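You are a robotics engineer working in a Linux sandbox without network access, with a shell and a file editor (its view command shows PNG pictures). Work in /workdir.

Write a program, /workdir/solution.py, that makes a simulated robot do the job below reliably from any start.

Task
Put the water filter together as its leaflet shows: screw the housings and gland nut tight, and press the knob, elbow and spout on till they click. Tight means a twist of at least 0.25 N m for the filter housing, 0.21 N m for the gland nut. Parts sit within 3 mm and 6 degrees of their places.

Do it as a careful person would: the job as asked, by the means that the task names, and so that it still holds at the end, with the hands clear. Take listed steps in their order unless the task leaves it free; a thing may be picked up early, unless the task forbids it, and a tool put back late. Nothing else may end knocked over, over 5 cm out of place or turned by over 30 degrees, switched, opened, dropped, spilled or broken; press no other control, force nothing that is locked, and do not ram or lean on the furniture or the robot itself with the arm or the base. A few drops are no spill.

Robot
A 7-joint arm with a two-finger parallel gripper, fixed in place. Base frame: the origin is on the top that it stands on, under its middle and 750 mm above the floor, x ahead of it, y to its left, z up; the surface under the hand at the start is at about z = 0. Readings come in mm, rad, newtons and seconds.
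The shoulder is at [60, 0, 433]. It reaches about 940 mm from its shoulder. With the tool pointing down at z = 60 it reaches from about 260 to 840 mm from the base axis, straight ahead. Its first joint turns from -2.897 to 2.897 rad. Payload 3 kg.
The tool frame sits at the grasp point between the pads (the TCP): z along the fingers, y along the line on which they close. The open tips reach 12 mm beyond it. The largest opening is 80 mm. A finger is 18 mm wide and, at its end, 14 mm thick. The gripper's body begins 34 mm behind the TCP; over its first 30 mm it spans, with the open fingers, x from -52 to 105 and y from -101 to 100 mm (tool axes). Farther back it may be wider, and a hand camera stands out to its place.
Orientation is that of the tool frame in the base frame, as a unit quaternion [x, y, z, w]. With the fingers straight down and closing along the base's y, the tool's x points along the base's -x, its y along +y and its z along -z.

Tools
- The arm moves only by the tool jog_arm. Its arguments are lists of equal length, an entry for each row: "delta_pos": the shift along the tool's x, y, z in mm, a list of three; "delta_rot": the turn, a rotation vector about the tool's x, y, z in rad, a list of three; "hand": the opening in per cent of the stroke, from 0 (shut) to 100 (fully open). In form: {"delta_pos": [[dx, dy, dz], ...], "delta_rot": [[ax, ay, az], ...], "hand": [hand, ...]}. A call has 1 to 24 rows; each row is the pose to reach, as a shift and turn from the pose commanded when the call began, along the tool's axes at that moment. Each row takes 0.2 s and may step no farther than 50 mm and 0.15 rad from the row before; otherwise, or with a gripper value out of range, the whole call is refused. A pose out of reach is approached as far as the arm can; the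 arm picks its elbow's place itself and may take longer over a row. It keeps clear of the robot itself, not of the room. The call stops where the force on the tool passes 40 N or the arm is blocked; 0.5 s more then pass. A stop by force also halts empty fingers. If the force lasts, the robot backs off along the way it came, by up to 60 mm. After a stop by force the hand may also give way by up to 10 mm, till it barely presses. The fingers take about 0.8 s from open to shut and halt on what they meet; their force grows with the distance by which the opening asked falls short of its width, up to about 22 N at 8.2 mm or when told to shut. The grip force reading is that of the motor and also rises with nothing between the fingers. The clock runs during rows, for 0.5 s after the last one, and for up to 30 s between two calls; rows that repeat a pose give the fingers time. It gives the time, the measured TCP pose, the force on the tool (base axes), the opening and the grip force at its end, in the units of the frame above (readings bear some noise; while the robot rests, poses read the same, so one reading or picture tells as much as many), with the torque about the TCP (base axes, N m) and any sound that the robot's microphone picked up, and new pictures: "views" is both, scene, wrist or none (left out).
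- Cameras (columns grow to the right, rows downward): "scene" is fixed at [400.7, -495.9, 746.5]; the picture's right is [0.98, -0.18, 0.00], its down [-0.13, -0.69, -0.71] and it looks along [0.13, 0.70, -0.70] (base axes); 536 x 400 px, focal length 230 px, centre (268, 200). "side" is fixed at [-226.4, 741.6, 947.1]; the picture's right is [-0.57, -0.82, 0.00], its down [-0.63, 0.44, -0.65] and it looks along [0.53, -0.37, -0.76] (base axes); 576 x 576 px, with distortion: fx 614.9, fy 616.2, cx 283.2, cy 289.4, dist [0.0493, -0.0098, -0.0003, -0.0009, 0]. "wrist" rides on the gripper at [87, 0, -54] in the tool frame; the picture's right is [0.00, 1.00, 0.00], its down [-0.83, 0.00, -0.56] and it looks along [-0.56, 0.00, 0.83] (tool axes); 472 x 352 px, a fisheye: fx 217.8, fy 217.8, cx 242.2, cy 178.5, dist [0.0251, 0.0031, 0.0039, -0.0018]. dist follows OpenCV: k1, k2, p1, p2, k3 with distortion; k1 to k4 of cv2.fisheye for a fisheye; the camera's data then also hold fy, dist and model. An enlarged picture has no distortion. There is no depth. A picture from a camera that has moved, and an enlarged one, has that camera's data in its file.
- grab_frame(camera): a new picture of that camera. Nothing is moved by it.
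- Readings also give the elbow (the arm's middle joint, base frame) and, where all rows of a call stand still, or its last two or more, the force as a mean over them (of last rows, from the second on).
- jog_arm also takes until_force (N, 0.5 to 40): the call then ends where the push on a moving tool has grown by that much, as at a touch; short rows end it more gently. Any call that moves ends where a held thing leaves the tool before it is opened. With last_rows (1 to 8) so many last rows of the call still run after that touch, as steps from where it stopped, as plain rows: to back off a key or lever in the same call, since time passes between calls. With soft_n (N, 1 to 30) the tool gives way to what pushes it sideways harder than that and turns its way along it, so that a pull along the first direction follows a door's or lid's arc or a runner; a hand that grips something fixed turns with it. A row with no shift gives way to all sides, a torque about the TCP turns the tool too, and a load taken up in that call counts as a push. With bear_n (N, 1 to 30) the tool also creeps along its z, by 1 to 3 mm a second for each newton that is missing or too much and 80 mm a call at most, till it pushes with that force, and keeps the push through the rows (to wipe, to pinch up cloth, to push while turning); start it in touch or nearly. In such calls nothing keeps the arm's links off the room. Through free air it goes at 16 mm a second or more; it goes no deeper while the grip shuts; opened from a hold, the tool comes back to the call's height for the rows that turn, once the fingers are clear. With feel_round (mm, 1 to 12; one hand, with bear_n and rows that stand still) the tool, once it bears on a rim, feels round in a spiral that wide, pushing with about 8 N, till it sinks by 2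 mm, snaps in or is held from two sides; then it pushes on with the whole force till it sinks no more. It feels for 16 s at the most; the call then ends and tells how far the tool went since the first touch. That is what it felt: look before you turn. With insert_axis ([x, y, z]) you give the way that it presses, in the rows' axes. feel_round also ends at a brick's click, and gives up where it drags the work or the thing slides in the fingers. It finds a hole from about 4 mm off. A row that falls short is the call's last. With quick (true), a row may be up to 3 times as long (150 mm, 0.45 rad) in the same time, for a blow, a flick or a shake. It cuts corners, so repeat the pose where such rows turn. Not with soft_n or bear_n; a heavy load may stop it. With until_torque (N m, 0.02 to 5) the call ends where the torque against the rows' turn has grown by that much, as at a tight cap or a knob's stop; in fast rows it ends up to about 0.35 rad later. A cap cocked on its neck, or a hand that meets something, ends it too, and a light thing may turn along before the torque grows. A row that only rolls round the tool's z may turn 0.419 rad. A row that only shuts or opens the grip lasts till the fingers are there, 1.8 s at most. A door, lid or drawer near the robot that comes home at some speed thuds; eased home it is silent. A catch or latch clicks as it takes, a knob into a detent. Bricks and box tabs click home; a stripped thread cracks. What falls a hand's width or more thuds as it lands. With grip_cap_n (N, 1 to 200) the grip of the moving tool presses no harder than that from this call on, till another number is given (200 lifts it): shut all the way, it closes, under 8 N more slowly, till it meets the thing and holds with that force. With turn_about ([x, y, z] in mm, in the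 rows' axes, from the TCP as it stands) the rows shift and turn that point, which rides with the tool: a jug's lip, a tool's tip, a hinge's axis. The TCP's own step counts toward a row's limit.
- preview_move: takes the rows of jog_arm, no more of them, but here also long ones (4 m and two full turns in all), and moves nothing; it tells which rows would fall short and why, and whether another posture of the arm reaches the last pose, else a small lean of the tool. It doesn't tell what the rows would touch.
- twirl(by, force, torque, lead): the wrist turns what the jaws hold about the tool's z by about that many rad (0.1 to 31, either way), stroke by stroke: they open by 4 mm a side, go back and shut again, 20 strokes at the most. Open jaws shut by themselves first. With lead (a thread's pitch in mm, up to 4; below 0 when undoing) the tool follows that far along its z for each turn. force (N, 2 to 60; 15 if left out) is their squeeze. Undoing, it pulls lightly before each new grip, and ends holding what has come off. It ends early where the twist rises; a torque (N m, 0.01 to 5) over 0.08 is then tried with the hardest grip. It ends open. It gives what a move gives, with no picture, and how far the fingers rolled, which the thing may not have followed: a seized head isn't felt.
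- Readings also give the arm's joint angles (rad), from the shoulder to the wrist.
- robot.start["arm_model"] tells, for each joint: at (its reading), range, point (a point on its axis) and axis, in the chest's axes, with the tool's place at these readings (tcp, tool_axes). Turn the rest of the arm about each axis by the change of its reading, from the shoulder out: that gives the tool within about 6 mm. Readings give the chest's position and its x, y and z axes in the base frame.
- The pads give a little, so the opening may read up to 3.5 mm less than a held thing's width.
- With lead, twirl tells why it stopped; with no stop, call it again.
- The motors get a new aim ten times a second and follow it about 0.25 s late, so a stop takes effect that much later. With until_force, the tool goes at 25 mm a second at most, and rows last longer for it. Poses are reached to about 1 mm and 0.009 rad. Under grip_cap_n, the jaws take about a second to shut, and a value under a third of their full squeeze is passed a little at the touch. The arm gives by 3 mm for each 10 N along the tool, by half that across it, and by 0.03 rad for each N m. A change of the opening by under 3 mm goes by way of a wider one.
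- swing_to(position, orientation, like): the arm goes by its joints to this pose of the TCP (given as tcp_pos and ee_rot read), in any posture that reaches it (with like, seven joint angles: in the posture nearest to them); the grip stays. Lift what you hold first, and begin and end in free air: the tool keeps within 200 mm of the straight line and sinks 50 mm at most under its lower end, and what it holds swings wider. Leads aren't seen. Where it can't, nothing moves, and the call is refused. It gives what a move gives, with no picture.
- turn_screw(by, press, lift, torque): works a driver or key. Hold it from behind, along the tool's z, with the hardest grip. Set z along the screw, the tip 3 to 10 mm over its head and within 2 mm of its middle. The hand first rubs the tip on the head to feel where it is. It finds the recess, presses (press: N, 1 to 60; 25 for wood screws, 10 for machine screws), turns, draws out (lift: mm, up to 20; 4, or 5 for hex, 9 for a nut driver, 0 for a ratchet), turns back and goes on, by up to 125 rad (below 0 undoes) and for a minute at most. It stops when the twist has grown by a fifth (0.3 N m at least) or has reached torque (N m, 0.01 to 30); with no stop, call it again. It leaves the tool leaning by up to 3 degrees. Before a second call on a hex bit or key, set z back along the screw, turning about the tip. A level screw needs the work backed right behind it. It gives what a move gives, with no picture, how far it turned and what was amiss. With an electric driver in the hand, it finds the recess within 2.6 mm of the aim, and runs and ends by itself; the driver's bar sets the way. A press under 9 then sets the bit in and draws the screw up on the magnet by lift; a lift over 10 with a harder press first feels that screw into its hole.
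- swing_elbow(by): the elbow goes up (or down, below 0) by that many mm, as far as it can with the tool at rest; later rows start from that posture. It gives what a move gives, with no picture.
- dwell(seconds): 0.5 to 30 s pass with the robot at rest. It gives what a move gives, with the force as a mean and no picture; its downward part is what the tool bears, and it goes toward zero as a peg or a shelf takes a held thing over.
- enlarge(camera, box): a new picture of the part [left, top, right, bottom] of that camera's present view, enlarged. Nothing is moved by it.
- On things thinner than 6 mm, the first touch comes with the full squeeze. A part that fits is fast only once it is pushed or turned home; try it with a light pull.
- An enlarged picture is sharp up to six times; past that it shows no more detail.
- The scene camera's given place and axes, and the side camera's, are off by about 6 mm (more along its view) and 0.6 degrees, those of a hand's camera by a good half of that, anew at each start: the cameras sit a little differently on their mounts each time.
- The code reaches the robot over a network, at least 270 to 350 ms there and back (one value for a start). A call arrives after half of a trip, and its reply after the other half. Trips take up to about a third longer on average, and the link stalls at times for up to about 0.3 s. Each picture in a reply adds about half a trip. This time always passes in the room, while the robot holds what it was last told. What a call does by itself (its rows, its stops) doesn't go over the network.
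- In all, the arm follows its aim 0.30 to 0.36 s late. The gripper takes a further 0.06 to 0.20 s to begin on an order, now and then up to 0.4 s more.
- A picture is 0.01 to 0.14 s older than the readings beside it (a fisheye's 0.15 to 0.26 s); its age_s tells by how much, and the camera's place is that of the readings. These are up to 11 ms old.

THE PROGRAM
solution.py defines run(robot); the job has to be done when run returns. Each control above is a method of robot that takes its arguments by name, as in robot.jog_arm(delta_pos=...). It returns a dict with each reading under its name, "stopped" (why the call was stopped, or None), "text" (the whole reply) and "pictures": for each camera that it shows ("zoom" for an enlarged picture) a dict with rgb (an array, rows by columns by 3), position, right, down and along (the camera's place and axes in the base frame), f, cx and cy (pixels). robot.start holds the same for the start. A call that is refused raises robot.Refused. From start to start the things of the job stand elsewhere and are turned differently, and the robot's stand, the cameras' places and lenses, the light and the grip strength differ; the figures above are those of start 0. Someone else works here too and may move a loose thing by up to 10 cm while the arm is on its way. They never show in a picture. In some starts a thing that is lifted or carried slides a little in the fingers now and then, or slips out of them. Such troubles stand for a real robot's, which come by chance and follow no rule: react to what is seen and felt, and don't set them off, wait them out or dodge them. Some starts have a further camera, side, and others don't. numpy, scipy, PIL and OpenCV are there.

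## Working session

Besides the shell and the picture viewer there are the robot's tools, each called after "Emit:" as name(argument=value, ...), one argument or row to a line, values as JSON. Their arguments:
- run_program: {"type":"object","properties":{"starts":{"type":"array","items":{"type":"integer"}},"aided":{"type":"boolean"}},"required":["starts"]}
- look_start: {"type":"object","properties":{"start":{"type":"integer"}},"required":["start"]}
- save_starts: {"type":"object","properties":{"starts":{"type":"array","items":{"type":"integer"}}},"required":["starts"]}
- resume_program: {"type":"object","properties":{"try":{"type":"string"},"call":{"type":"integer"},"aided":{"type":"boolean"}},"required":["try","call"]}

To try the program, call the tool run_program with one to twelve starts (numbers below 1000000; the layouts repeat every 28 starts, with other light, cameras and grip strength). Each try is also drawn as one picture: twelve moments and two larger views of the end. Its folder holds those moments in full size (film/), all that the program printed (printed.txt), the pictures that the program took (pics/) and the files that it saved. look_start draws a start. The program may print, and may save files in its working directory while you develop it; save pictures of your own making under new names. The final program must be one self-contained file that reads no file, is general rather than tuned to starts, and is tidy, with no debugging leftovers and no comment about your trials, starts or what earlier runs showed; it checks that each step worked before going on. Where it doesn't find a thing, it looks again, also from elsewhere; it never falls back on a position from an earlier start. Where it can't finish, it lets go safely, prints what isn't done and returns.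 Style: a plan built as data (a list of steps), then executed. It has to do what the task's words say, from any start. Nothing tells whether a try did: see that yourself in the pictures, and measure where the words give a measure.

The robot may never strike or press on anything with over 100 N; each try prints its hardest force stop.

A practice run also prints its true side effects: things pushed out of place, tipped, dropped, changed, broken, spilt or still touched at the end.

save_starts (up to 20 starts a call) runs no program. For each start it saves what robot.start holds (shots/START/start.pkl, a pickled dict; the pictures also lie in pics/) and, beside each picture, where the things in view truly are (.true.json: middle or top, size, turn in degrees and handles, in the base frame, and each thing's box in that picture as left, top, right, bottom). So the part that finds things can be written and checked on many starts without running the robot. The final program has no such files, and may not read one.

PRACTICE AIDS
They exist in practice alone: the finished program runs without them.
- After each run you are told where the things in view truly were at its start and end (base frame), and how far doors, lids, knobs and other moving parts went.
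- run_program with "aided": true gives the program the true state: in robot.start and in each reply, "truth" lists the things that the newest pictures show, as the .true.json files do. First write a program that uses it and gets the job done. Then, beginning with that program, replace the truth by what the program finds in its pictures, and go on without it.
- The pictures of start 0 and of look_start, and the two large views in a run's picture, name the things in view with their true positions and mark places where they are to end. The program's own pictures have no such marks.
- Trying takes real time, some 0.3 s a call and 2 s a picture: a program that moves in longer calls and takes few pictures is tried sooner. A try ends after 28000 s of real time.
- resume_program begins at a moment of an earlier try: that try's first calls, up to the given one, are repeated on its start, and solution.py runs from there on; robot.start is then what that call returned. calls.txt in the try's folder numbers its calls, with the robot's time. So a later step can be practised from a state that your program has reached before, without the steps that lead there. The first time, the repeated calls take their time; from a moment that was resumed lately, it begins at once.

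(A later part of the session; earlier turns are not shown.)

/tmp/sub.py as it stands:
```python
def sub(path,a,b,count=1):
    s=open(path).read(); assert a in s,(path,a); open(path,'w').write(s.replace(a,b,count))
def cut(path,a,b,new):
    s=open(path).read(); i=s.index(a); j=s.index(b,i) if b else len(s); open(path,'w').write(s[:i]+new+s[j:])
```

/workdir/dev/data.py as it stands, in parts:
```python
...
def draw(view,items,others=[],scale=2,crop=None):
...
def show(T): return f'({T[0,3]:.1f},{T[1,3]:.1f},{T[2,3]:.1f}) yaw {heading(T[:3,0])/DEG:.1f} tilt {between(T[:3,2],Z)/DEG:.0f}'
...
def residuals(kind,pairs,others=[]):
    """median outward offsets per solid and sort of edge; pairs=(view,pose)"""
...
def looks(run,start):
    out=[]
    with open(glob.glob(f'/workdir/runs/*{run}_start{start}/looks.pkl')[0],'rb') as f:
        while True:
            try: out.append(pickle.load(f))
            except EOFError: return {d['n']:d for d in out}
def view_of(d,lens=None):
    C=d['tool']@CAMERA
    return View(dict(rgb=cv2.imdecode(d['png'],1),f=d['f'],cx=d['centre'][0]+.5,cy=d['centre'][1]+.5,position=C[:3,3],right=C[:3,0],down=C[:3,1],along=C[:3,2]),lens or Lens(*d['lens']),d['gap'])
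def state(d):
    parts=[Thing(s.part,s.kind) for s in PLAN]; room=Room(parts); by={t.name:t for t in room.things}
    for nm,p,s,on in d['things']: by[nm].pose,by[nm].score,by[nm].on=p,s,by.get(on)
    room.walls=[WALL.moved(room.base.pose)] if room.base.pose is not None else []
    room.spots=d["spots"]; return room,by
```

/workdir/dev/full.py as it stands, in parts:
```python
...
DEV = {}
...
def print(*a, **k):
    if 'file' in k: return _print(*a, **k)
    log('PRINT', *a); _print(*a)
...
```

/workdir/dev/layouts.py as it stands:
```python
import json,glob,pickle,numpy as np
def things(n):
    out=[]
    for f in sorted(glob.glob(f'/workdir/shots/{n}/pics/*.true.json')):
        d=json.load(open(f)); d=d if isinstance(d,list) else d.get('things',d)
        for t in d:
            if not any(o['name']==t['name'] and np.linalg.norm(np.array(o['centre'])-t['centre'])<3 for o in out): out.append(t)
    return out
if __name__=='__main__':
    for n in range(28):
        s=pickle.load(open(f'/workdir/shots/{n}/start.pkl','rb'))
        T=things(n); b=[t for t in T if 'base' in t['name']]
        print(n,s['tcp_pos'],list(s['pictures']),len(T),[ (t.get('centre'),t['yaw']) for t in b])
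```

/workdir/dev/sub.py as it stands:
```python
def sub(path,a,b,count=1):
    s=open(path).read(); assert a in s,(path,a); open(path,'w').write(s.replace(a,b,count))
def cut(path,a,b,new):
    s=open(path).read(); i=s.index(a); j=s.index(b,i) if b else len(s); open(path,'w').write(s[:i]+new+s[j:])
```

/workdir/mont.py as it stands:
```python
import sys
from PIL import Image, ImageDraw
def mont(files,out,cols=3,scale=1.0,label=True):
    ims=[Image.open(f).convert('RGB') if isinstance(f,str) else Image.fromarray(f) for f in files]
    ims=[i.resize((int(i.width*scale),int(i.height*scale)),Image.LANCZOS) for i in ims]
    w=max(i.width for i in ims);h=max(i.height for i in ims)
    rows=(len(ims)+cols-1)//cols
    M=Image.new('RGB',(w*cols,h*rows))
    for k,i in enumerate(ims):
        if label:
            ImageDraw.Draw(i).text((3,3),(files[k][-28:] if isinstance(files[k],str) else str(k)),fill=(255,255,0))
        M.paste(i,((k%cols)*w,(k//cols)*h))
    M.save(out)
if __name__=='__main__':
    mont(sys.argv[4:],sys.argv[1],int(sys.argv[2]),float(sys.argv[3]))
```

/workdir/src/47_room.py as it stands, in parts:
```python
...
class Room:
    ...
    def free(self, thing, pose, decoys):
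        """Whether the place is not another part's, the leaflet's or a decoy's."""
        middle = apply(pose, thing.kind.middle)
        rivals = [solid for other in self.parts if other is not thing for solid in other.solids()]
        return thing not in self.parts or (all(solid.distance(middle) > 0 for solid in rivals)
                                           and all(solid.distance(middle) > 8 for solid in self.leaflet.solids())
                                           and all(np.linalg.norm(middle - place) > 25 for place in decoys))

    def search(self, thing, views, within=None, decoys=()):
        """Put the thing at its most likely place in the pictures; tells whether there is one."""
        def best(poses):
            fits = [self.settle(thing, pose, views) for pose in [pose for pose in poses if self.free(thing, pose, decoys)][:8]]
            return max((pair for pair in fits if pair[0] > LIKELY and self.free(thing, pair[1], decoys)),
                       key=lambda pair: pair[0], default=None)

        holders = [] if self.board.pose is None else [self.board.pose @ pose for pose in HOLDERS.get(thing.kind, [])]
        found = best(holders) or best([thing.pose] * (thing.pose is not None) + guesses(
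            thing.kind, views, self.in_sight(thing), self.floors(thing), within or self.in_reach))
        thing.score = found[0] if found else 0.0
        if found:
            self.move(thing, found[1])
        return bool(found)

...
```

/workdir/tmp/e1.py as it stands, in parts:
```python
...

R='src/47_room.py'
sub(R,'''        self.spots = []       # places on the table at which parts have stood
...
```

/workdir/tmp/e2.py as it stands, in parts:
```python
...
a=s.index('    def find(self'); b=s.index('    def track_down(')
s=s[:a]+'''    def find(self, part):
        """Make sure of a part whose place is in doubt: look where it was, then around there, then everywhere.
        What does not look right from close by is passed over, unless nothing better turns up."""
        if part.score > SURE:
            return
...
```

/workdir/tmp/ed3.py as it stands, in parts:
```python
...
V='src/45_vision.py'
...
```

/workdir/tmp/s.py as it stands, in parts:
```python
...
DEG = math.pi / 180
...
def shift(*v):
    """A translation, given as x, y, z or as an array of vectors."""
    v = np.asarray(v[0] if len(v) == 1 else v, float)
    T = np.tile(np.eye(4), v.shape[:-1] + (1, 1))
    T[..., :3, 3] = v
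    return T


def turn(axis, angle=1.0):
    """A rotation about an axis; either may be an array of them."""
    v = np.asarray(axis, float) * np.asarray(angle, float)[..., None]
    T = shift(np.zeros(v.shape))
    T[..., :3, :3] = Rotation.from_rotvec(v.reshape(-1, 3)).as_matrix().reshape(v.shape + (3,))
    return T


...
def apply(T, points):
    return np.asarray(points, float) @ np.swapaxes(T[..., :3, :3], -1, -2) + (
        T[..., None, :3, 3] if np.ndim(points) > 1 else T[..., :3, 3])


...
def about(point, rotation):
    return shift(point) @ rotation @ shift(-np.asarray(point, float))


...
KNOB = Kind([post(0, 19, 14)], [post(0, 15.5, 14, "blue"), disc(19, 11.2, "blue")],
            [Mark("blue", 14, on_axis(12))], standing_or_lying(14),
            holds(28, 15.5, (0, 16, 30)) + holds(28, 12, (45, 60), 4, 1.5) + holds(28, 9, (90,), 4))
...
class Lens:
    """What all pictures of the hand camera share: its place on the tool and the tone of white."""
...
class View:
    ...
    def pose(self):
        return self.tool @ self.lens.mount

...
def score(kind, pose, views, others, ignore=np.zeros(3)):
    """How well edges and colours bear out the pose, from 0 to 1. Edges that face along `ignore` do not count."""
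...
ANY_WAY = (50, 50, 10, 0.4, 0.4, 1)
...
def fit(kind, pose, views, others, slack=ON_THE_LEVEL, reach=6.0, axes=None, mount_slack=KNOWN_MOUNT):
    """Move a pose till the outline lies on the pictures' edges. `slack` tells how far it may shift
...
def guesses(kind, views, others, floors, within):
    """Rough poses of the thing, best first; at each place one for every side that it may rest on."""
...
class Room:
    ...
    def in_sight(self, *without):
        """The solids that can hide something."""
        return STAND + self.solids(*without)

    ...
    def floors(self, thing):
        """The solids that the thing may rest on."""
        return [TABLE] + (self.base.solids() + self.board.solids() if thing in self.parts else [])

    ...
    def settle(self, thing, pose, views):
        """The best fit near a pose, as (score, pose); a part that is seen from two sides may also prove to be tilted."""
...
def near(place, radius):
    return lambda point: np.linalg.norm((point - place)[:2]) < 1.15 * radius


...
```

View /workdir/tmp/c.png

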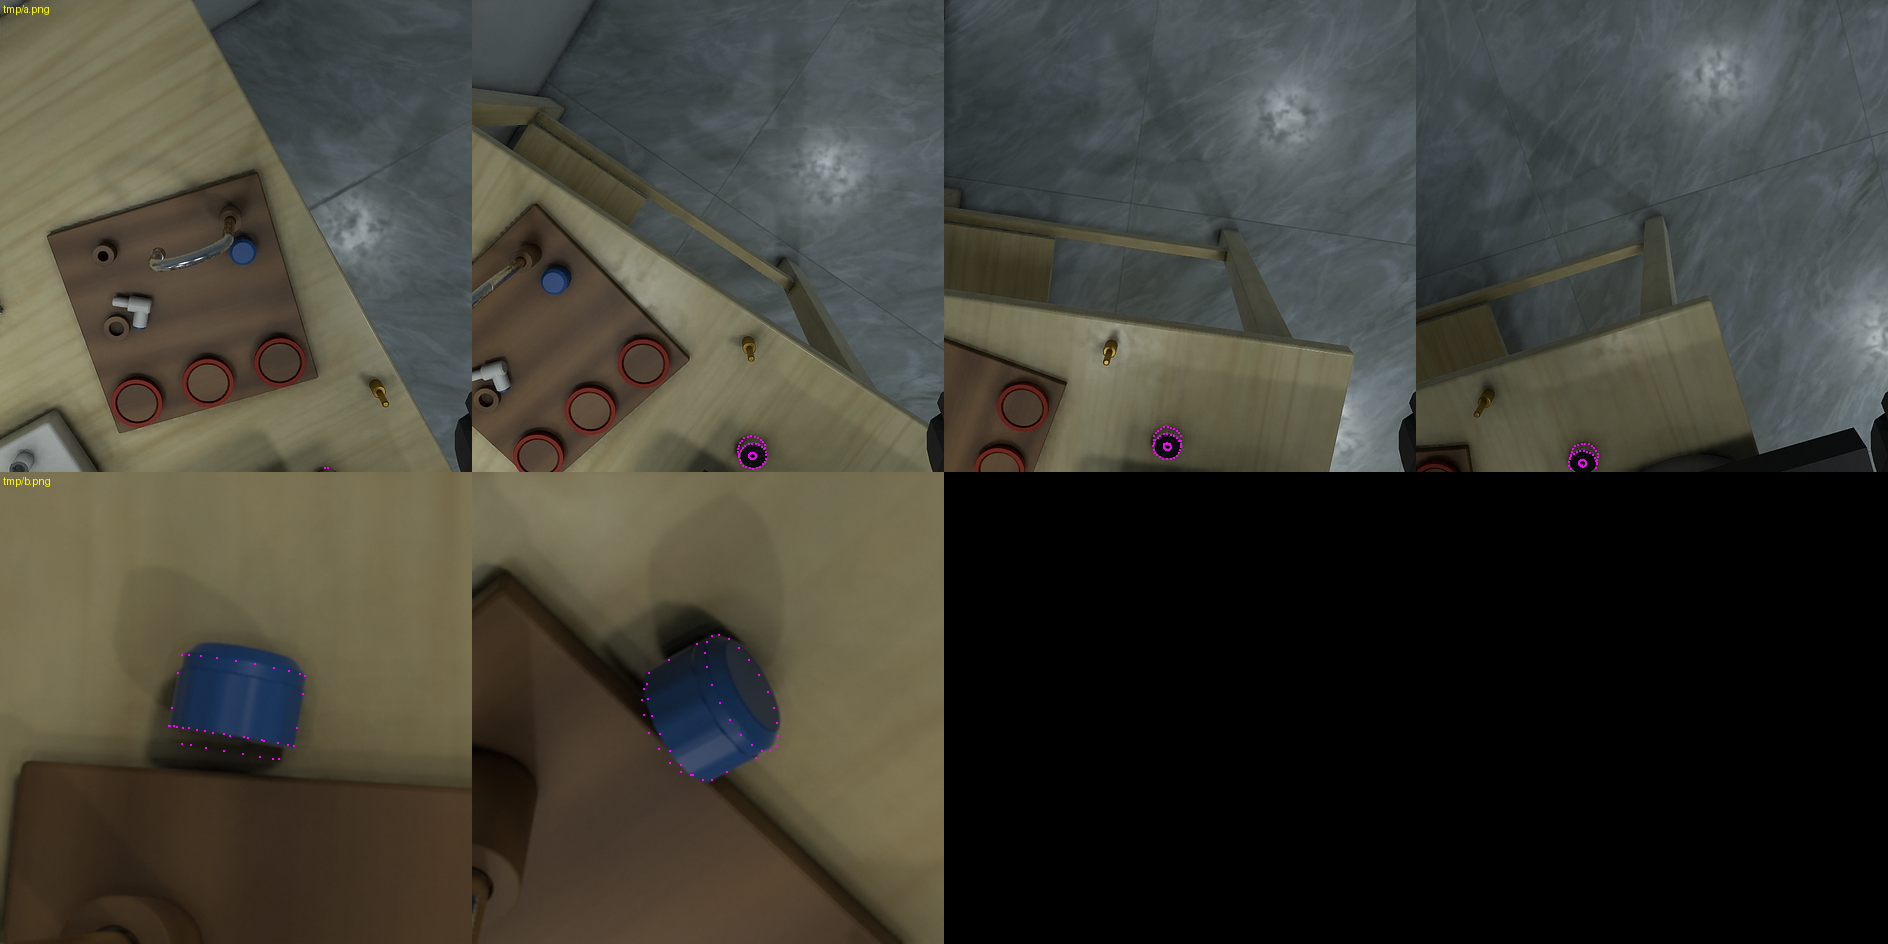

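```bash
cd /workdir && cat > tmp/t15.py <<'EOF'
import sys; sys.path.insert(0,'dev')
from data import *
L=looks('031',16); ns=[n for n in sorted(L) if n<=526][-2:]+[n for n in sorted(L) if n<=545][-2:]; room,by=state(L[526]); lens=Lens(*L[526]['lens']); V=[view_of(L[n],lens) for n in ns]; p=by['valve knob']
o=room.in_sight(p); print([t for t in L[526]['truth'] if 'knob' in t['name']])
for g in guesses(KNOB,V[:2],o,room.floors(p),near(p.middle,50)):
    s,q=room.settle(p,g,V[:2]); print('guess',show(g),apply(g,KNOB.middle),'->',round(s,2),show(q),apply(q,KNOB.middle))
best=[]
for yaw in range(100,150,10):
  for tilt in (80,86,92):
    q=shift(174,-320,14)@turn(Z,yaw*DEG)@turn(X,tilt*DEG)@shift(0,0,-9.5)
    for r in (4,2): q=fit(KNOB,q,V,o,ANY_WAY,r)
    best.append((score(KNOB,q,V,o),q))
best.sort(key=lambda a:-a[0])
for s,q in best[:4]: print(round(s,2),show(q),apply(q,KNOB.middle),score(KNOB,q,V[:2],o))
residuals(KNOB,[(v,best[0][1]) for v in V],o)
cv2.imwrite('tmp/c.png',np.hstack([draw(v,[(KNOB,best[0][1])],[],2,200) for v in V])[...,::-1])
EOF
python3 tmp/t15.py
```

```text
[{'name': 'valve knob', 'centre': [174.0, -320.0, 14.0], 'size': [28.0, 28.0, 19.0], 'yaw': -65.0, 'tilt': 86, 'foot_top_z': [-5.0, 32.0]}]
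guess (172.7,-316.9,0.0) yaw 0.0 tilt 0 [ 172.65 -316.91    9.  ] -> 0.58 (178.0,-318.4,3.8) yaw 0.0 tilt 15 [ 175.7  -318.31   12.46]
guess (165.3,-321.9,14.0) yaw 108.0 tilt 90 [ 173.81 -319.13   14.  ] -> 0.67 (168.5,-323.6,14.2) yaw 125.4 tilt 96 [ 175.78 -318.42   13.15]
0.71 (168.7,-323.5,13.9) yaw 124.8 tilt 96 [ 176.07 -318.42   13.01] 0.7142414557762041
0.68 (168.4,-323.9,14.0) yaw 126.3 tilt 98 [ 175.55 -318.68   12.8 ] 0.6876621727215189
0.61 (168.3,-324.2,12.4) yaw 128.1 tilt 84 [ 175.33 -318.66   13.31] 0.6014972757952608
0.6 (168.5,-324.0,12.1) yaw 127.8 tilt 82 [ 175.51 -318.52   13.37] 0.5922603742885982
  0 r14.0 z0.0..15.5 bot n41 +0.44~0.57 s0.34 | bot-in n21 +0.08~0.17 s0.22 | flank n16 -0.04~0.18 s0.44 | top n43 +0.34~0.21 s0.54 | top-in n20 +0.12~0.09 s0.40
  1 r11.2 z19.0..19.0 top n32 -0.85~0.65 s0.40 | top-in n9 -0.05~0.16 s0.05
```

View /workdir/tmp/c.png

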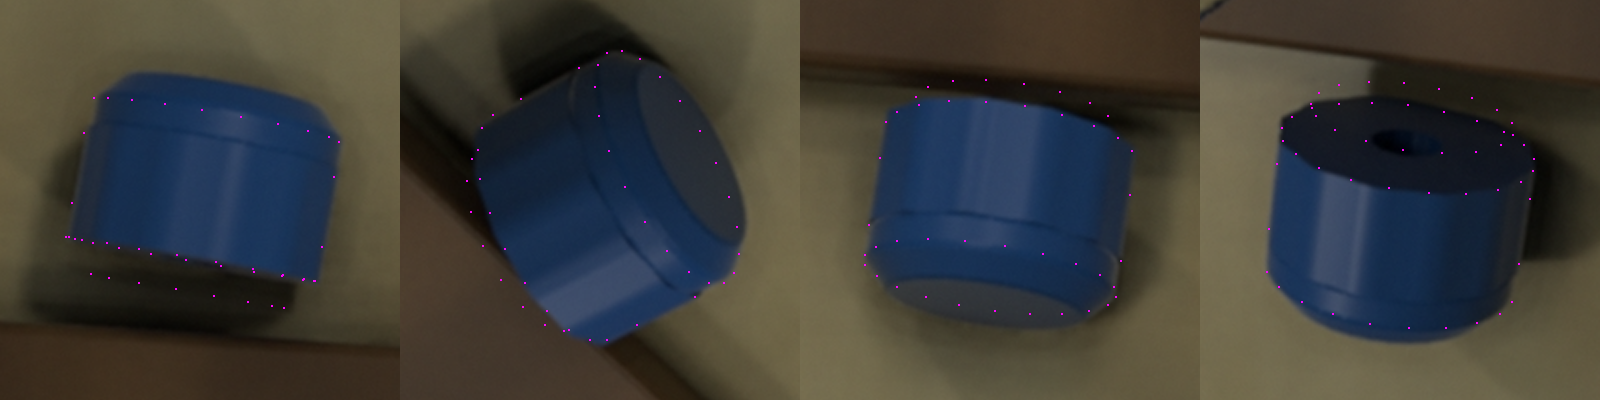

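```bash
cd /workdir && cat >> tmp/t15.py <<'EOF'
ims=[]
for tilt in (70,76,82,86,90,96):
    B=[]
    for yaw in (108,116,124):
        q=shift(175,-319,13.5)@turn(Z,yaw*DEG)@turn(X,tilt*DEG)@shift(0,0,-9.5)
        for r in (4,2): q=fit(KNOB,q,V,o,(50,50,10,1e-5,1e-5,1),r)
        B.append((score(KNOB,q,V,o),q))
    s,q=max(B,key=lambda a:a[0]); print(tilt,round(s,2),show(q),apply(q,KNOB.middle),[round(score(KNOB,q,[v],o),2) for v in V])
    if tilt in (76,86): ims.append(np.hstack([draw(v,[(KNOB,q)],[],2,200) for v in V]))
cv2.imwrite('tmp/c.png',np.vstack(ims)[...,::-1])
EOF
python3 tmp/t15.py | tail -6
```

```text
70 0.57 (170.5,-322.6,10.5) yaw 127.0 tilt 70 [ 177.18 -317.5    13.58] [0.43, 0.6, 0.59, 0.48]
76 0.6 (169.2,-322.0,11.3) yaw 116.4 tilt 76 [ 176.97 -318.01   13.45] [0.46, 0.62, 0.58, 0.56]
82 0.62 (168.1,-322.9,11.5) yaw 120.2 tilt 82 [ 175.81 -318.4    12.71] [0.48, 0.65, 0.64, 0.52]
86 0.6 (168.2,-324.2,12.6) yaw 128.1 tilt 86 [ 175.31 -318.69   13.23] [0.54, 0.59, 0.63, 0.48]
90 0.56 (166.7,-323.0,12.8) yaw 115.6 tilt 90 [ 174.86 -319.12   12.8 ] [0.54, 0.53, 0.51, 0.49]
96 0.71 (168.7,-323.5,13.9) yaw 124.8 tilt 96 [ 176.05 -318.41   12.98] [0.65, 0.7, 0.72, 0.54]
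```

View /workdir/tmp/c.png

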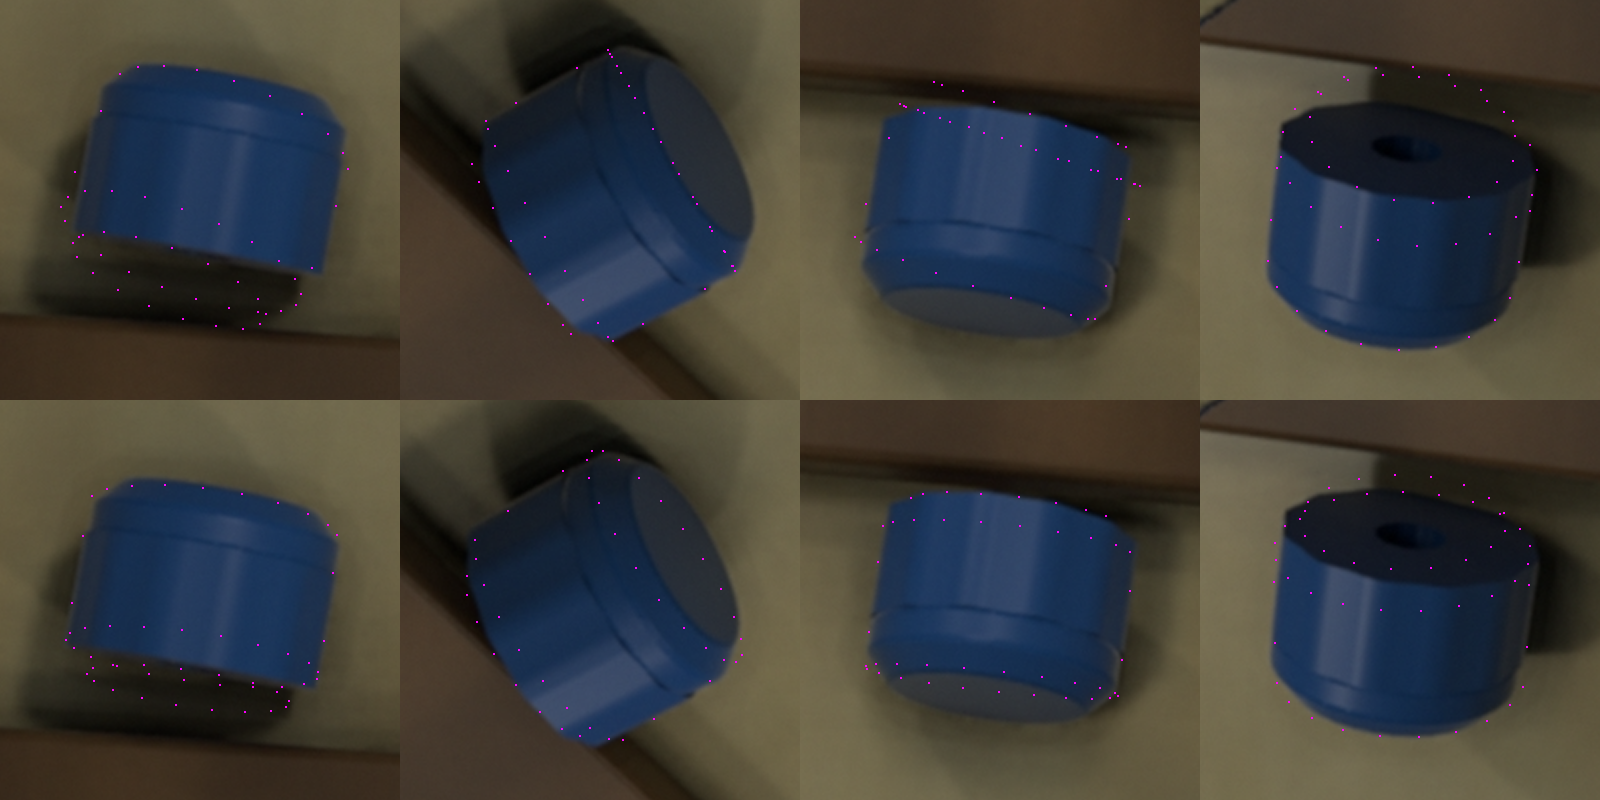

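```bash
cd /workdir && cat > tmp/e3.py <<'EOF'
import sys; sys.path.insert(0,'dev')
from sub import *
R='src/47_room.py'
sub(R,'''            fits = [self.settle(thing, pose, views) for pose in [pose for pose in poses if self.free(thing, pose, decoys)][:8]]
''','''            poses = [pose for pose in poses if self.free(thing, pose, decoys)][:8]
            poses += [pose @ end_for_end for pose in poses if thing.kind.symmetric and pose[2, 2] < 0.5]
            fits = [self.settle(thing, pose, views) for pose in poses]
''')
sub(R,'''        holders = [] if self.board''','''        end_for_end = about(thing.kind.middle, turn(X, math.pi))
        holders = [] if self.board''')
EOF
python3 tmp/e3.py && ./build.sh && cat > tmp/t15.py <<'EOF'
import sys; sys.path.insert(0,'dev')
from data import *
L=looks('031',16)
for m in (526,545):
  ns=[n for n in sorted(L) if n<=m][-2:]; room,by=state(L[m]); lens=Lens(*L[m]['lens']); V=[view_of(L[n],lens) for n in ns]; p=by['valve knob']
  print(room.search(p,V,near(p.middle,50)),p.score,show(p.pose),p.middle)
EOF
python3 tmp/t15.py; cat > dev/only.py <<'EOF'
DEV['only'] = ('spout', 'elbow')
EOF
./build.sh dev/full.py dev/only.py
```

```text
1803 solution.py
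True 0.6753057859077983 (181.4,-314.6,12.3) yaw 124.7 tilt 85 [ 174.06 -319.67   13.16]
True 0.6789204575454962 (181.9,-314.5,12.6) yaw 124.9 tilt 86 [ 174.5  -319.65   13.23]
1909 solution.py
```

Emit:
run_program(
  starts=[12,3,9,4,10,15,21,0,16,24],
  aided=true,
)

```text
start 12: the program ran to its end; ended at 243 s after 119 calls; force stops 0; side effects: none; picture: runs/032_start12/film.png
truly, at the start (base frame, mm): seal ring middle [227.0, 121.0, 20.0], turned -91.0 degrees; white cartridge middle [363.0, 490.0, 43.0], turned 5.0 degrees; seal ring middle [225.0, 41.0, 20.0], turned -91.0 degrees; black cartridge middle [10.0, 481.0, 43.0], turned 140.0 degrees; seal ring middle [224.0, -39.0, 20.0], turned -91.0 degrees; orange cartridge middle [163.0, 708.0, 43.0], turned 89.0 degrees; valve spindle middle [410.0, -113.0, 22.0], turned -118.0 degrees; filter housing middle [189.0, 798.0, 60.0], turned 76.0 degrees; filter housing middle [376.0, 714.0, 60.0], turned -127.0 degrees; filter housing middle [107.0, 502.0, 60.0], turned -71.0 degrees; gland nut middle [340.0, -116.0, 7.0], turned -111.0 degrees; valve knob middle [480.0, 114.0, 10.0], turned -85.0 degrees; swivel spout middle [389.0, -4.0, 86.0], turned 179.0 degrees; inlet elbow middle [257.0, -126.0, 8.0], turned -95.0 degrees; filter parts board middle [308.0, 39.0, 22.0], turned -91.0 degrees; water filter leaflet middle [549.0, 423.0, 133.0], turned -97.0 degrees
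truly, at the end (base frame, mm): seal ring middle [227.0, 121.0, 20.0], turned -91.0 degrees; white cartridge middle [363.0, 490.0, 43.0], turned 5.0 degrees; seal ring middle [225.0, 41.0, 20.0], turned -91.0 degrees; black cartridge middle [10.0, 481.0, 43.0], turned 140.0 degrees; seal ring middle [224.0, -39.0, 20.0], turned -91.0 degrees; orange cartridge middle [163.0, 708.0, 43.0], turned 89.0 degrees; valve spindle middle [410.0, -113.0, 22.0], turned -118.0 degrees; filter housing middle [189.0, 798.0, 60.0], turned 76.0 degrees; filter housing middle [376.0, 714.0, 60.0], turned -127.0 degrees; filter housing middle [107.0, 502.0, 60.0], turned -71.0 degrees; gland nut middle [340.0, -116.0, 7.0], turned -111.0 degrees; valve knob middle [480.0, 114.0, 10.0], turned -85.0 degrees; swivel spout middle [263.0, 220.0, 109.0], turned -91.0 degrees; inlet elbow middle [265.0, 531.0, 52.0], turned -90.0 degrees; filter base middle [265.0, 360.0, 32.0], turned -90.0 degrees; filter parts board middle [308.0, 39.0, 22.0], turned -91.0 degrees

start 3: the program ran to its end; ended at 1196 s after 768 calls; force stops 0; side effects: none; picture: runs/032_start3/film.png
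truly, at the start (base frame, mm): seal ring middle [172.0, -164.0, 20.0], turned 179.0 degrees; white cartridge middle [766.0, -27.0, 43.0], turned -68.0 degrees; seal ring middle [93.0, -162.0, 20.0], turned 179.0 degrees; black cartridge middle [655.0, -395.0, 43.0], turned 33.0 degrees; seal ring middle [13.0, -160.0, 20.0], turned 179.0 degrees; orange cartridge middle [508.0, -110.0, 43.0], turned -32.0 degrees; valve spindle middle [288.0, -326.0, 22.0], turned 160.0 degrees; filter housing middle [700.0, -117.0, 60.0], turned 79.0 degrees; filter housing middle [643.0, -282.0, 60.0], turned 78.0 degrees; filter housing middle [743.0, -303.0, 60.0], turned -56.0 degrees; gland nut middle [386.0, -315.0, 7.0], turned 32.0 degrees; valve knob middle [-66.0, -212.0, 10.0], turned -65.0 degrees; swivel spout middle [47.0, -326.0, 86.0], turned 89.0 degrees; inlet elbow middle [185.0, -325.0, 18.0], turned 163.0 degrees; filter parts board middle [91.0, -245.0, 22.0], turned 179.0 degrees; water filter leaflet middle [363.0, -530.0, 133.0], turned -178.0 degrees
truly, at the end (base frame, mm): seal ring middle [172.0, -164.0, 20.0], turned 179.0 degrees; white cartridge middle [766.0, -27.0, 43.0], turned -68.0 degrees; seal ring middle [92.0, -162.0, 20.0], turned 179.0 degrees; black cartridge middle [655.0, -395.0, 43.0], turned 33.0 degrees; seal ring middle [12.0, -160.0, 20.0], turned 179.0 degrees; orange cartridge middle [508.0, -110.0, 43.0], turned -32.0 degrees; valve spindle middle [286.0, -322.0, 22.0], turned 160.0 degrees; filter housing middle [700.0, -117.0, 60.0], turned 79.0 degrees; filter housing middle [643.0, -282.0, 60.0], turned 78.0 degrees; filter housing middle [743.0, -303.0, 60.0], turned -56.0 degrees; gland nut middle [385.0, -315.0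, 7.0], turned 33.0 degrees; valve knob middle [-66.0, -212.0, 10.0], turned -65.0 degrees; swivel spout middle [47.0, -326.0, 86.0], turned 89.0 degrees; inlet elbow middle [286.0, -331.0, 8.0], turned -33.0 degrees
inlet elbow: the hand cannot get at the inlet elbow
inlet elbow: the hand cannot get at the inlet elbow
inlet elbow: the hand cannot get at the inlet elbow
inlet elbow: the hand cannot get at the inlet elbow
Stopped: the inlet elbow has been tried 4 times
Not done: inlet elbow, press it in
Not done: swivel spout, press it in

start 9: the program ran to its end; ended at 848 s after 414 calls; force stops 0; side effects: none; picture: runs/032_start9/film.png
truly, at the start (base frame, mm): seal ring middle [202.0, -204.0, 20.0], turned -84.0 degrees; white cartridge middle [397.0, 157.0, 43.0], turned -142.0 degrees; seal ring middle [211.0, -284.0, 20.0], turned -84.0 degrees; black cartridge middle [396.0, 281.0, 43.0], turned -10.0 degrees; seal ring middle [219.0, -363.0, 20.0], turned -84.0 degrees; orange cartridge middle [514.0, 398.0, 43.0], turned -26.0 degrees; valve spindle middle [365.0, 59.0, 22.0], turned -80.0 degrees; filter housing middle [355.0, 366.0, 60.0], turned -159.0 degrees; filter housing middle [145.0, 335.0, 60.0], turned -90.0 degrees; filter housing middle [31.0, 404.0, 60.0], turned -126.0 degrees; gland nut middle [307.0, -436.0, 7.0], turned -94.0 degrees; valve knob middle [333.0, -255.0, 20.0], turned 24.0 degrees; swivel spout middle [379.0, -307.0, 86.0], turned -174.0 degrees; inlet elbow middle [482.0, -249.0, 8.0], turned 151.0 degrees; water filter leaflet middle [552.0, 64.0, 133.0], turned -89.0 degrees; filter parts board middle [293.0, -275.0, 22.0], turned -84.0 degrees
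truly, at the end (base frame, mm): seal ring middle [202.0, -204.0, 20.0], turned -84.0 degrees; white cartridge middle [397.0, 157.0, 43.0], turned -142.0 degrees; seal ring middle [211.0, -284.0, 20.0], turned -84.0 degrees; black cartridge middle [396.0, 281.0, 43.0], turned -10.0 degrees; seal ring middle [219.0, -363.0, 20.0], turned -84.0 degrees; orange cartridge middle [514.0, 398.0, 43.0], turned -26.0 degrees; valve spindle middle [365.0, 59.0, 22.0], turned -80.0 degrees; filter housing middle [355.0, 366.0, 60.0], turned -159.0 degrees; filter housing middle [145.0, 335.0, 60.0], turned -90.0 degrees; filter housing middle [31.0, 404.0, 60.0], turned -126.0 degrees; gland nut middle [307.0, -436.0, 7.0], turned -93.0 degrees; valve knob middle [333.0, -255.0, 20.0], turned 24.0 degrees; swivel spout middle [379.0, -307.0, 86.0], turned -174.0 degrees; inlet elbow middle [350.0, -173.0, 18.0], turned 42.0 degrees; filter parts board middle [293.0, -275.0, 22.0], turned -84.0 degrees; filter base middle [265.0, 60.0, 32.0], turned -90.0 degrees
inlet elbow: the inlet elbow would not go on
inlet elbow: the inlet elbow would not go on
inlet elbow: the inlet elbow would not go on
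inlet elbow: the inlet elbow would not go on
Stopped: the inlet elbow has been tried 4 times
Not done: inlet elbow, press it in
Not done: swivel spout, press it in

start 4: the program ran to its end; ended at 245 s after 118 calls; force stops 0; side effects: none; picture: runs/032_start4/film.png
truly, at the start (base frame, mm): seal ring middle [30.0, -253.0, 20.0], turned -124.0 degrees; white cartridge middle [524.0, -16.0, 43.0], turned 31.0 degrees; seal ring middle [-15.0, -319.0, 20.0], turned -124.0 degrees; black cartridge middle [351.0, 272.0, 43.0], turned -141.0 degrees; seal ring middle [-60.0, -385.0, 20.0], turned -124.0 degrees; orange cartridge middle [473.0, 94.0, 43.0], turned 124.0 degrees; valve spindle middle [297.0, -309.0, 22.0], turned 55.0 degrees; filter housing middle [212.0, 128.0, 60.0], turned -35.0 degrees; filter housing middle [635.0, 184.0, 60.0], turned -150.0 degrees; filter housing middle [533.0, 235.0, 60.0], turned -65.0 degrees; gland nut middle [28.0, -461.0, 17.0], turned 56.0 degrees; valve knob middle [-30.0, -446.0, 20.0], turned -38.0 degrees; swivel spout middle [98.0, -446.0, 86.0], turned 146.0 degrees; inlet elbow middle [115.0, -488.0, 13.0], turned 123.0 degrees; water filter leaflet middle [568.0, -215.0, 133.0], turned -131.0 degrees; filter base middle [301.0, -74.0, 32.0], turned -135.0 degrees
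truly, at the end (base frame, mm): seal ring middle [30.0, -253.0, 20.0], turned -124.0 degrees; white cartridge middle [524.0, -16.0, 43.0], turned 31.0 degrees; seal ring middle [-15.0, -319.0, 20.0], turned -124.0 degrees; black cartridge middle [351.0, 272.0, 43.0], turned -141.0 degrees; seal ring middle [-60.0, -385.0, 20.0], turned -124.0 degrees; orange cartridge middle [473.0, 94.0, 43.0], turned 124.0 degrees; valve spindle middle [297.0, -309.0, 22.0], turned 55.0 degrees; filter housing middle [212.0, 128.0, 60.0], turned -35.0 degrees; filter housing middle [635.0, 184.0, 60.0], turned -150.0 degrees; filter housing middle [533.0, 235.0, 60.0], turned -65.0 degrees; gland nut middle [28.0, -461.0, 17.0], turned 56.0 degrees; valve knob middle [-30.0, -446.0, 20.0], turned -38.0 degrees; swivel spout middle [98.0, -446.0, 86.0], turned 146.0 degrees; inlet elbow middle [115.0, -488.0, 13.0], turned 123.0 degrees; filter parts board middle [54.0, -365.0, 22.0], turned -124.0 degrees
inlet elbow: the hand cannot get at the inlet elbow
inlet elbow: the hand cannot get at the inlet elbow
inlet elbow: the hand cannot get at the inlet elbow
inlet elbow: the hand cannot get at the inlet elbow
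Stopped: the inlet elbow has been tried 4 times
Not done: inlet elbow, press it in
Not done: swivel spout, press it in

start 10: the program ran to its end; ended at 2829 s after 1881 calls; force stops 0; side effects: none; picture: runs/032_start10/film.png
truly, at the start (base frame, mm): seal ring middle [27.0, -286.0, 20.0], turned -140.0 degrees; white cartridge middle [570.0, -115.0, 43.0], turned 93.0 degrees; seal ring middle [-34.0, -337.0, 20.0], turned -140.0 degrees; black cartridge middle [291.0, 242.0, 43.0], turned -70.0 degrees; seal ring middle [-96.0, -388.0, 20.0], turned -140.0 degrees; orange cartridge middle [461.0, 9.0, 43.0], turned -138.0 degrees; valve spindle middle [80.0, -400.0, 32.0], turned -86.0 degrees; filter housing middle [294.0, -250.0, 60.0], turned -100.0 degrees; filter housing middle [220.0, 111.0, 60.0], turned -145.0 degrees; filter housing middle [597.0, -10.0, 60.0], turned 9.0 degrees; gland nut middle [168.0, -390.0, 14.0], turned -60.0 degrees; valve knob middle [-198.0, -337.0, 10.0], turned -70.0 degrees; swivel spout middle [38.0, -491.0, 86.0], turned 130.0 degrees; inlet elbow middle [-79.0, -492.0, 12.0], turned -170.0 degrees; water filter leaflet middle [428.0, -356.0, 133.0], turned -132.0 degrees; filter base middle [230.0, -145.0, 32.0], turned -135.0 degrees
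truly, at the end (base frame, mm): seal ring middle [27.0, -286.0, 20.0], turned -140.0 degrees; white cartridge middle [570.0, -115.0, 43.0], turned 93.0 degrees; seal ring middle [-34.0, -337.0, 20.0], turned -140.0 degrees; black cartridge middle [291.0, 242.0, 43.0], turned -70.0 degrees; seal ring middle [-96.0, -388.0, 20.0], turned -140.0 degrees; orange cartridge middle [461.0, 9.0, 43.0], turned -138.0 degrees; valve spindle middle [80.0, -400.0, 32.0], turned -86.0 degrees; filter housing middle [294.0, -250.0, 60.0], turned -100.0 degrees; filter housing middle [220.0, 111.0, 60.0], turned -145.0 degrees; filter housing middle [597.0, -10.0, 60.0], turned 9.0 degrees; gland nut middle [168.0, -390.0, 14.0], turned -60.0 degrees; valve knob middle [-198.0, -338.0, 10.0], turned -69.0 degrees; swivel spout middle [38.0, -491.0, 86.0], turned 130.0 degrees; inlet elbow middle [-197.0, -339.0, 27.0], turned -179.0 degrees
inlet elbow: the hand cannot get at the inlet elbow
inlet elbow: the hand cannot get at the inlet elbow
inlet elbow: the inlet elbow could not be gripped
inlet elbow: the hand cannot get at the inlet elbow
Stopped: the inlet elbow has been tried 4 times
Not done: inlet elbow, press it in
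Not done: swivel spout, press it in

start 15: the program ran to its end; ended at 240 s after 121 calls; force stops 0; side effects: none; picture: runs/032_start15/film.png
truly, at the start (base frame, mm): seal ring middle [21.0, -290.0, 20.0], turned -135.0 degrees; white cartridge middle [408.0, -136.0, 43.0], turned -39.0 degrees; seal ring middle [-35.0, -346.0, 20.0], turned -135.0 degrees; black cartridge middle [690.0, -36.0, 43.0], turned -37.0 degrees; seal ring middle [-92.0, -403.0, 20.0], turned -135.0 degrees; orange cartridge middle [575.0, 5.0, 43.0], turned -78.0 degrees; valve spindle middle [-8.0, -591.0, 22.0], turned -164.0 degrees; filter housing middle [311.0, -253.0, 60.0], turned -50.0 degrees; filter housing middle [405.0, 182.0, 60.0], turned -134.0 degrees; filter housing middle [440.0, 286.0, 60.0], turned -80.0 degrees; gland nut middle [158.0, -574.0, 7.0], turned -45.0 degrees; valve knob middle [-88.0, -178.0, 10.0], turned -167.0 degrees; swivel spout middle [52.0, -493.0, 86.0], turned 135.0 degrees; inlet elbow middle [137.0, -355.0, 20.0], turned 108.0 degrees; grow dome middle [600.0, 204.0, 19.0], turned -135.0 degrees; level float middle [562.0, 272.0, 45.0], turned -135.0 degrees
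truly, at the end (base frame, mm): seal ring middle [21.0, -290.0, 20.0], turned -135.0 degrees; white cartridge middle [408.0, -136.0, 43.0], turned -39.0 degrees; seal ring middle [-35.0, -346.0, 20.0], turned -135.0 degrees; black cartridge middle [690.0, -36.0, 43.0], turned -37.0 degrees; seal ring middle [-92.0, -403.0, 20.0], turned -135.0 degrees; orange cartridge middle [575.0, 5.0, 43.0], turned -78.0 degrees; valve spindle middle [-8.0, -591.0, 22.0], turned -164.0 degrees; filter housing middle [311.0, -253.0, 60.0], turned -50.0 degrees; filter housing middle [405.0, 182.0, 60.0], turned -134.0 degrees; filter housing middle [440.0, 286.0, 60.0], turned -80.0 degrees; gland nut middle [158.0, -574.0, 7.0], turned -45.0 degrees; valve knob middle [-88.0, -178.0, 10.0], turned -167.0 degrees; swivel spout middle [52.0, -493.0, 86.0], turned 135.0 degrees; inlet elbow middle [137.0, -355.0, 20.0], turned 108.0 degrees; filter parts board middle [23.0, -405.0, 22.0], turned -135.0 degrees; filter base middle [230.0, -145.0, 32.0], turned -135.0 degrees
inlet elbow: the hand cannot get at the inlet elbow
inlet elbow: the hand cannot get at the inlet elbow
inlet elbow: the hand cannot get at the inlet elbow
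inlet elbow: the hand cannot get at the inlet elbow
Stopped: the inlet elbow has been tried 4 times
Not done: inlet elbow, press it in
Not done: swivel spout, press it in

start 21: the program ran to its end; ended at 241 s after 120 calls; force stops 0; side effects: none; picture: runs/032_start21/film.png
truly, at the start (base frame, mm): seal ring middle [14.0, -271.0, 20.0], turned -136.0 degrees; white cartridge middle [394.0, 275.0, 43.0], turned -139.0 degrees; seal ring middle [-44.0, -326.0, 20.0], turned -136.0 degrees; black cartridge middle [223.0, 107.0, 43.0], turned 87.0 degrees; seal ring middle [-102.0, -382.0, 20.0], turned -136.0 degrees; orange cartridge middle [352.0, 168.0, 43.0], turned -174.0 degrees; valve spindle middle [5.0, -601.0, 22.0], turned -138.0 degrees; filter housing middle [662.0, -114.0, 60.0], turned -6.0 degrees; filter housing middle [443.0, 57.0, 60.0], turned 82.0 degrees; filter housing middle [520.0, -23.0, 60.0], turned -102.0 degrees; gland nut middle [230.0, -591.0, 7.0], turned -82.0 degrees; valve knob middle [-82.0, -195.0, 10.0], turned -110.0 degrees; swivel spout middle [40.0, -475.0, 86.0], turned 134.0 degrees; inlet elbow middle [-63.0, -480.0, 12.0], turned -79.0 degrees; water filter leaflet middle [432.0, -317.0, 133.0], turned -133.0 degrees; filter base middle [230.0, -145.0, 32.0], turned -135.0 degrees
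truly, at the end (base frame, mm): seal ring middle [14.0, -271.0, 20.0], turned -136.0 degrees; white cartridge middle [394.0, 275.0, 43.0], turned -139.0 degrees; seal ring middle [-44.0, -326.0, 20.0], turned -136.0 degrees; black cartridge middle [223.0, 107.0, 43.0], turned 87.0 degrees; seal ring middle [-102.0, -382.0, 20.0], turned -136.0 degrees; orange cartridge middle [352.0, 168.0, 43.0], turned -174.0 degrees; valve spindle middle [5.0, -601.0, 22.0], turned -138.0 degrees; filter housing middle [662.0, -114.0, 60.0], turned -6.0 degrees; filter housing middle [443.0, 57.0, 60.0], turned 82.0 degrees; filter housing middle [520.0, -23.0, 60.0], turned -102.0 degrees; gland nut middle [230.0, -591.0, 7.0], turned -82.0 degrees; valve knob middle [-82.0, -195.0, 10.0], turned -110.0 degrees; swivel spout middle [40.0, -475.0, 86.0], turned 134.0 degrees; inlet elbow middle [-63.0, -480.0, 12.0], turned -79.0 degrees; filter parts board middle [13.0, -386.0, 22.0], turned -136.0 degrees; filter base middle [230.0, -145.0, 32.0], turned -135.0 degrees
inlet elbow: the hand cannot get at the inlet elbow
inlet elbow: the hand cannot get at the inlet elbow
inlet elbow: the hand cannot get at the inlet elbow
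inlet elbow: the hand cannot get at the inlet elbow
Stopped: the inlet elbow has been tried 4 times
Not done: inlet elbow, press it in
Not done: swivel spout, press it in

start 0: the program ran to its end; ended at 535 s after 301 calls; force stops 0; side effects: none; picture: runs/032_start0/film.png
truly, at the start (base frame, mm): seal ring middle [287.0, -13.0, 20.0], turned -103.0 degrees; white cartridge middle [64.0, 453.0, 43.0], turned -124.0 degrees; seal ring middle [270.0, -91.0, 20.0], turned -103.0 degrees; black cartridge middle [326.0, 598.0, 43.0], turned 14.0 degrees; seal ring middle [252.0, -169.0, 20.0], turned -103.0 degrees; orange cartridge middle [382.0, 427.0, 43.0], turned 23.0 degrees; valve spindle middle [168.0, -245.0, 22.0], turned -122.0 degrees; filter housing middle [237.0, 677.0, 60.0], turned -158.0 degrees; filter housing middle [347.0, 518.0, 60.0], turned 32.0 degrees; filter housing middle [353.0, 683.0, 60.0], turned 45.0 degrees; gland nut middle [90.0, -143.0, 7.0], turned 77.0 degrees; valve knob middle [377.0, -195.0, 20.0], turned 86.0 degrees; swivel spout middle [421.0, -169.0, 86.0], turned 167.0 degrees; inlet elbow middle [378.0, -60.0, 18.0], turned -39.0 degrees; water filter leaflet middle [538.0, 275.0, 133.0], turned -90.0 degrees; filter base middle [265.0, 260.0, 32.0], turned -90.0 degrees
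truly, at the end (base frame, mm): seal ring middle [288.0, -13.0, 20.0], turned -103.0 degrees; white cartridge middle [64.0, 453.0, 43.0], turned -124.0 degrees; seal ring middle [270.0, -91.0, 20.0], turned -103.0 degrees; black cartridge middle [326.0, 598.0, 43.0], turned 14.0 degrees; seal ring middle [253.0, -169.0, 20.0], turned -103.0 degrees; orange cartridge middle [382.0, 427.0, 43.0], turned 23.0 degrees; valve spindle middle [168.0, -245.0, 22.0], turned -122.0 degrees; filter housing middle [237.0, 677.0, 60.0], turned -158.0 degrees; filter housing middle [347.0, 518.0, 60.0], turned 32.0 degrees; filter housing middle [353.0, 683.0, 60.0], turned 45.0 degrees; gland nut middle [90.0, -143.0, 7.0], turned 77.0 degrees; valve knob middle [378.0, -194.0, 20.0], turned 86.0 degrees; swivel spout middle [261.0, 120.0, 109.0], turned -90.0 degrees; inlet elbow middle [264.0, 431.0, 52.0], turned -90.0 degrees; filter base middle [264.0, 260.0, 32.0], turned -90.0 degrees; filter parts board middle [351.0, -109.0, 22.0], turned -103.0 degrees
inlet elbow: the inlet elbow would not go on

start 16: the program ran to its end; ended at 578 s after 340 calls; force stops 0; side effects: none; picture: runs/032_start16/film.png
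truly, at the start (base frame, mm): seal ring middle [235.0, -68.0, 20.0], turned -139.0 degrees; white cartridge middle [726.0, 216.0, 43.0], turned 148.0 degrees; seal ring middle [175.0, -120.0, 20.0], turned -139.0 degrees; black cartridge middle [627.0, 233.0, 43.0], turned 143.0 degrees; seal ring middle [115.0, -173.0, 20.0], turned -139.0 degrees; orange cartridge middle [599.0, 64.0, 43.0], turned -60.0 degrees; valve spindle middle [288.0, -106.0, 32.0], turned 12.0 degrees; filter housing middle [447.0, 257.0, 60.0], turned -43.0 degrees; filter housing middle [779.0, 145.0, 60.0], turned 55.0 degrees; filter housing middle [850.0, 265.0, 60.0], turned 171.0 degrees; gland nut middle [246.0, -144.0, 17.0], turned -64.0 degrees; valve knob middle [174.0, -320.0, 14.0], turned -65.0 degrees; swivel spout middle [252.0, -272.0, 86.0], turned 131.0 degrees; inlet elbow middle [380.0, -289.0, 8.0], turned -36.0 degrees; water filter leaflet middle [643.0, -136.0, 133.0], turned -140.0 degrees; filter parts board middle [229.0, -182.0, 22.0], turned -139.0 degrees
truly, at the end (base frame, mm): seal ring middle [234.0, -67.0, 20.0], turned -138.0 degrees; white cartridge middle [726.0, 216.0, 43.0], turned 148.0 degrees; seal ring middle [175.0, -120.0, 20.0], turned -138.0 degrees; black cartridge middle [627.0, 233.0, 43.0], turned 143.0 degrees; seal ring middle [115.0, -173.0, 20.0], turned -138.0 degrees; orange cartridge middle [599.0, 64.0, 43.0], turned -60.0 degrees; valve spindle middle [288.0, -105.0, 32.0], turned 12.0 degrees; filter housing middle [447.0, 257.0, 60.0], turned -43.0 degrees; filter housing middle [779.0, 145.0, 60.0], turned 55.0 degrees; filter housing middle [850.0, 265.0, 60.0], turned 171.0 degrees; gland nut middle [246.0, -143.0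, 17.0], turned -63.0 degrees; valve knob middle [174.0, -320.0, 14.0], turned -65.0 degrees; swivel spout middle [341.0, -30.0, 109.0], turned -135.0 degrees; inlet elbow middle [562.0, 188.0, 52.0], turned -134.0 degrees; filter base middle [442.0, 67.0, 32.0], turned -135.0 degrees; filter parts board middle [229.0, -182.0, 22.0], turned -138.0 degrees
inlet elbow: the inlet elbow would not go on

start 24: the program ran to its end; ended at 503 s after 234 calls; force stops 0; side effects: none; picture: runs/032_start24/film.png
truly, at the start (base frame, mm): seal ring middle [203.0, -322.0, 20.0], turned -93.0 degrees; white cartridge middle [371.0, 142.0, 43.0], turned -136.0 degrees; seal ring middle [199.0, -402.0, 20.0], turned -93.0 degrees; black cartridge middle [264.0, 231.0, 43.0], turned -136.0 degrees; seal ring middle [195.0, -482.0, 20.0], turned -93.0 degrees; orange cartridge middle [192.0, 219.0, 43.0], turned 159.0 degrees; valve spindle middle [366.0, -263.0, 7.0], turned 177.0 degrees; filter housing middle [382.0, 19.0, 60.0], turned 127.0 degrees; filter housing middle [382.0, 323.0, 60.0], turned -80.0 degrees; filter housing middle [127.0, 298.0, 60.0], turned 69.0 degrees; gland nut middle [313.0, -294.0, 17.0], turned 90.0 degrees; valve knob middle [361.0, -228.0, 10.0], turned -151.0 degrees; swivel spout middle [361.0, -452.0, 86.0], turned 177.0 degrees; inlet elbow middle [250.0, -542.0, 8.0], turned -162.0 degrees; water filter leaflet middle [545.0, 68.0, 133.0], turned -87.0 degrees; filter base middle [265.0, -40.0, 32.0], turned -90.0 degrees
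truly, at the end (base frame, mm): seal ring middle [203.0, -322.0, 20.0], turned -93.0 degrees; white cartridge middle [371.0, 142.0, 43.0], turned -136.0 degrees; seal ring middle [199.0, -402.0, 20.0], turned -93.0 degrees; black cartridge middle [264.0, 231.0, 43.0], turned -136.0 degrees; seal ring middle [195.0, -482.0, 20.0], turned -93.0 degrees; orange cartridge middle [192.0, 219.0, 43.0], turned 159.0 degrees; valve spindle middle [366.0, -263.0, 7.0], turned 177.0 degrees; filter housing middle [382.0, 19.0, 60.0], turned 127.0 degrees; filter housing middle [382.0, 323.0, 60.0], turned -80.0 degrees; filter housing middle [127.0, 298.0, 60.0], turned 69.0 degrees; gland nut middle [313.0, -294.0, 17.0], turned 90.0 degrees; valve knob middle [361.0, -228.0, 10.0], turned -151.0 degrees; swivel spout middle [361.0, -452.0, 86.0], turned 177.0 degrees; inlet elbow middle [248.0, -542.0, 8.0], turned -161.0 degrees; filter parts board middle [281.0, -406.0, 22.0], turned -93.0 degrees
inlet elbow: the hand cannot get at the inlet elbow
inlet elbow: the hand cannot get at the inlet elbow
inlet elbow: the hand cannot get at the inlet elbow
inlet elbow: the hand cannot get at the inlet elbow
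Stopped: the inlet elbow has been tried 4 times
Not done: inlet elbow, press it in
Not done: swivel spout, press it in
```

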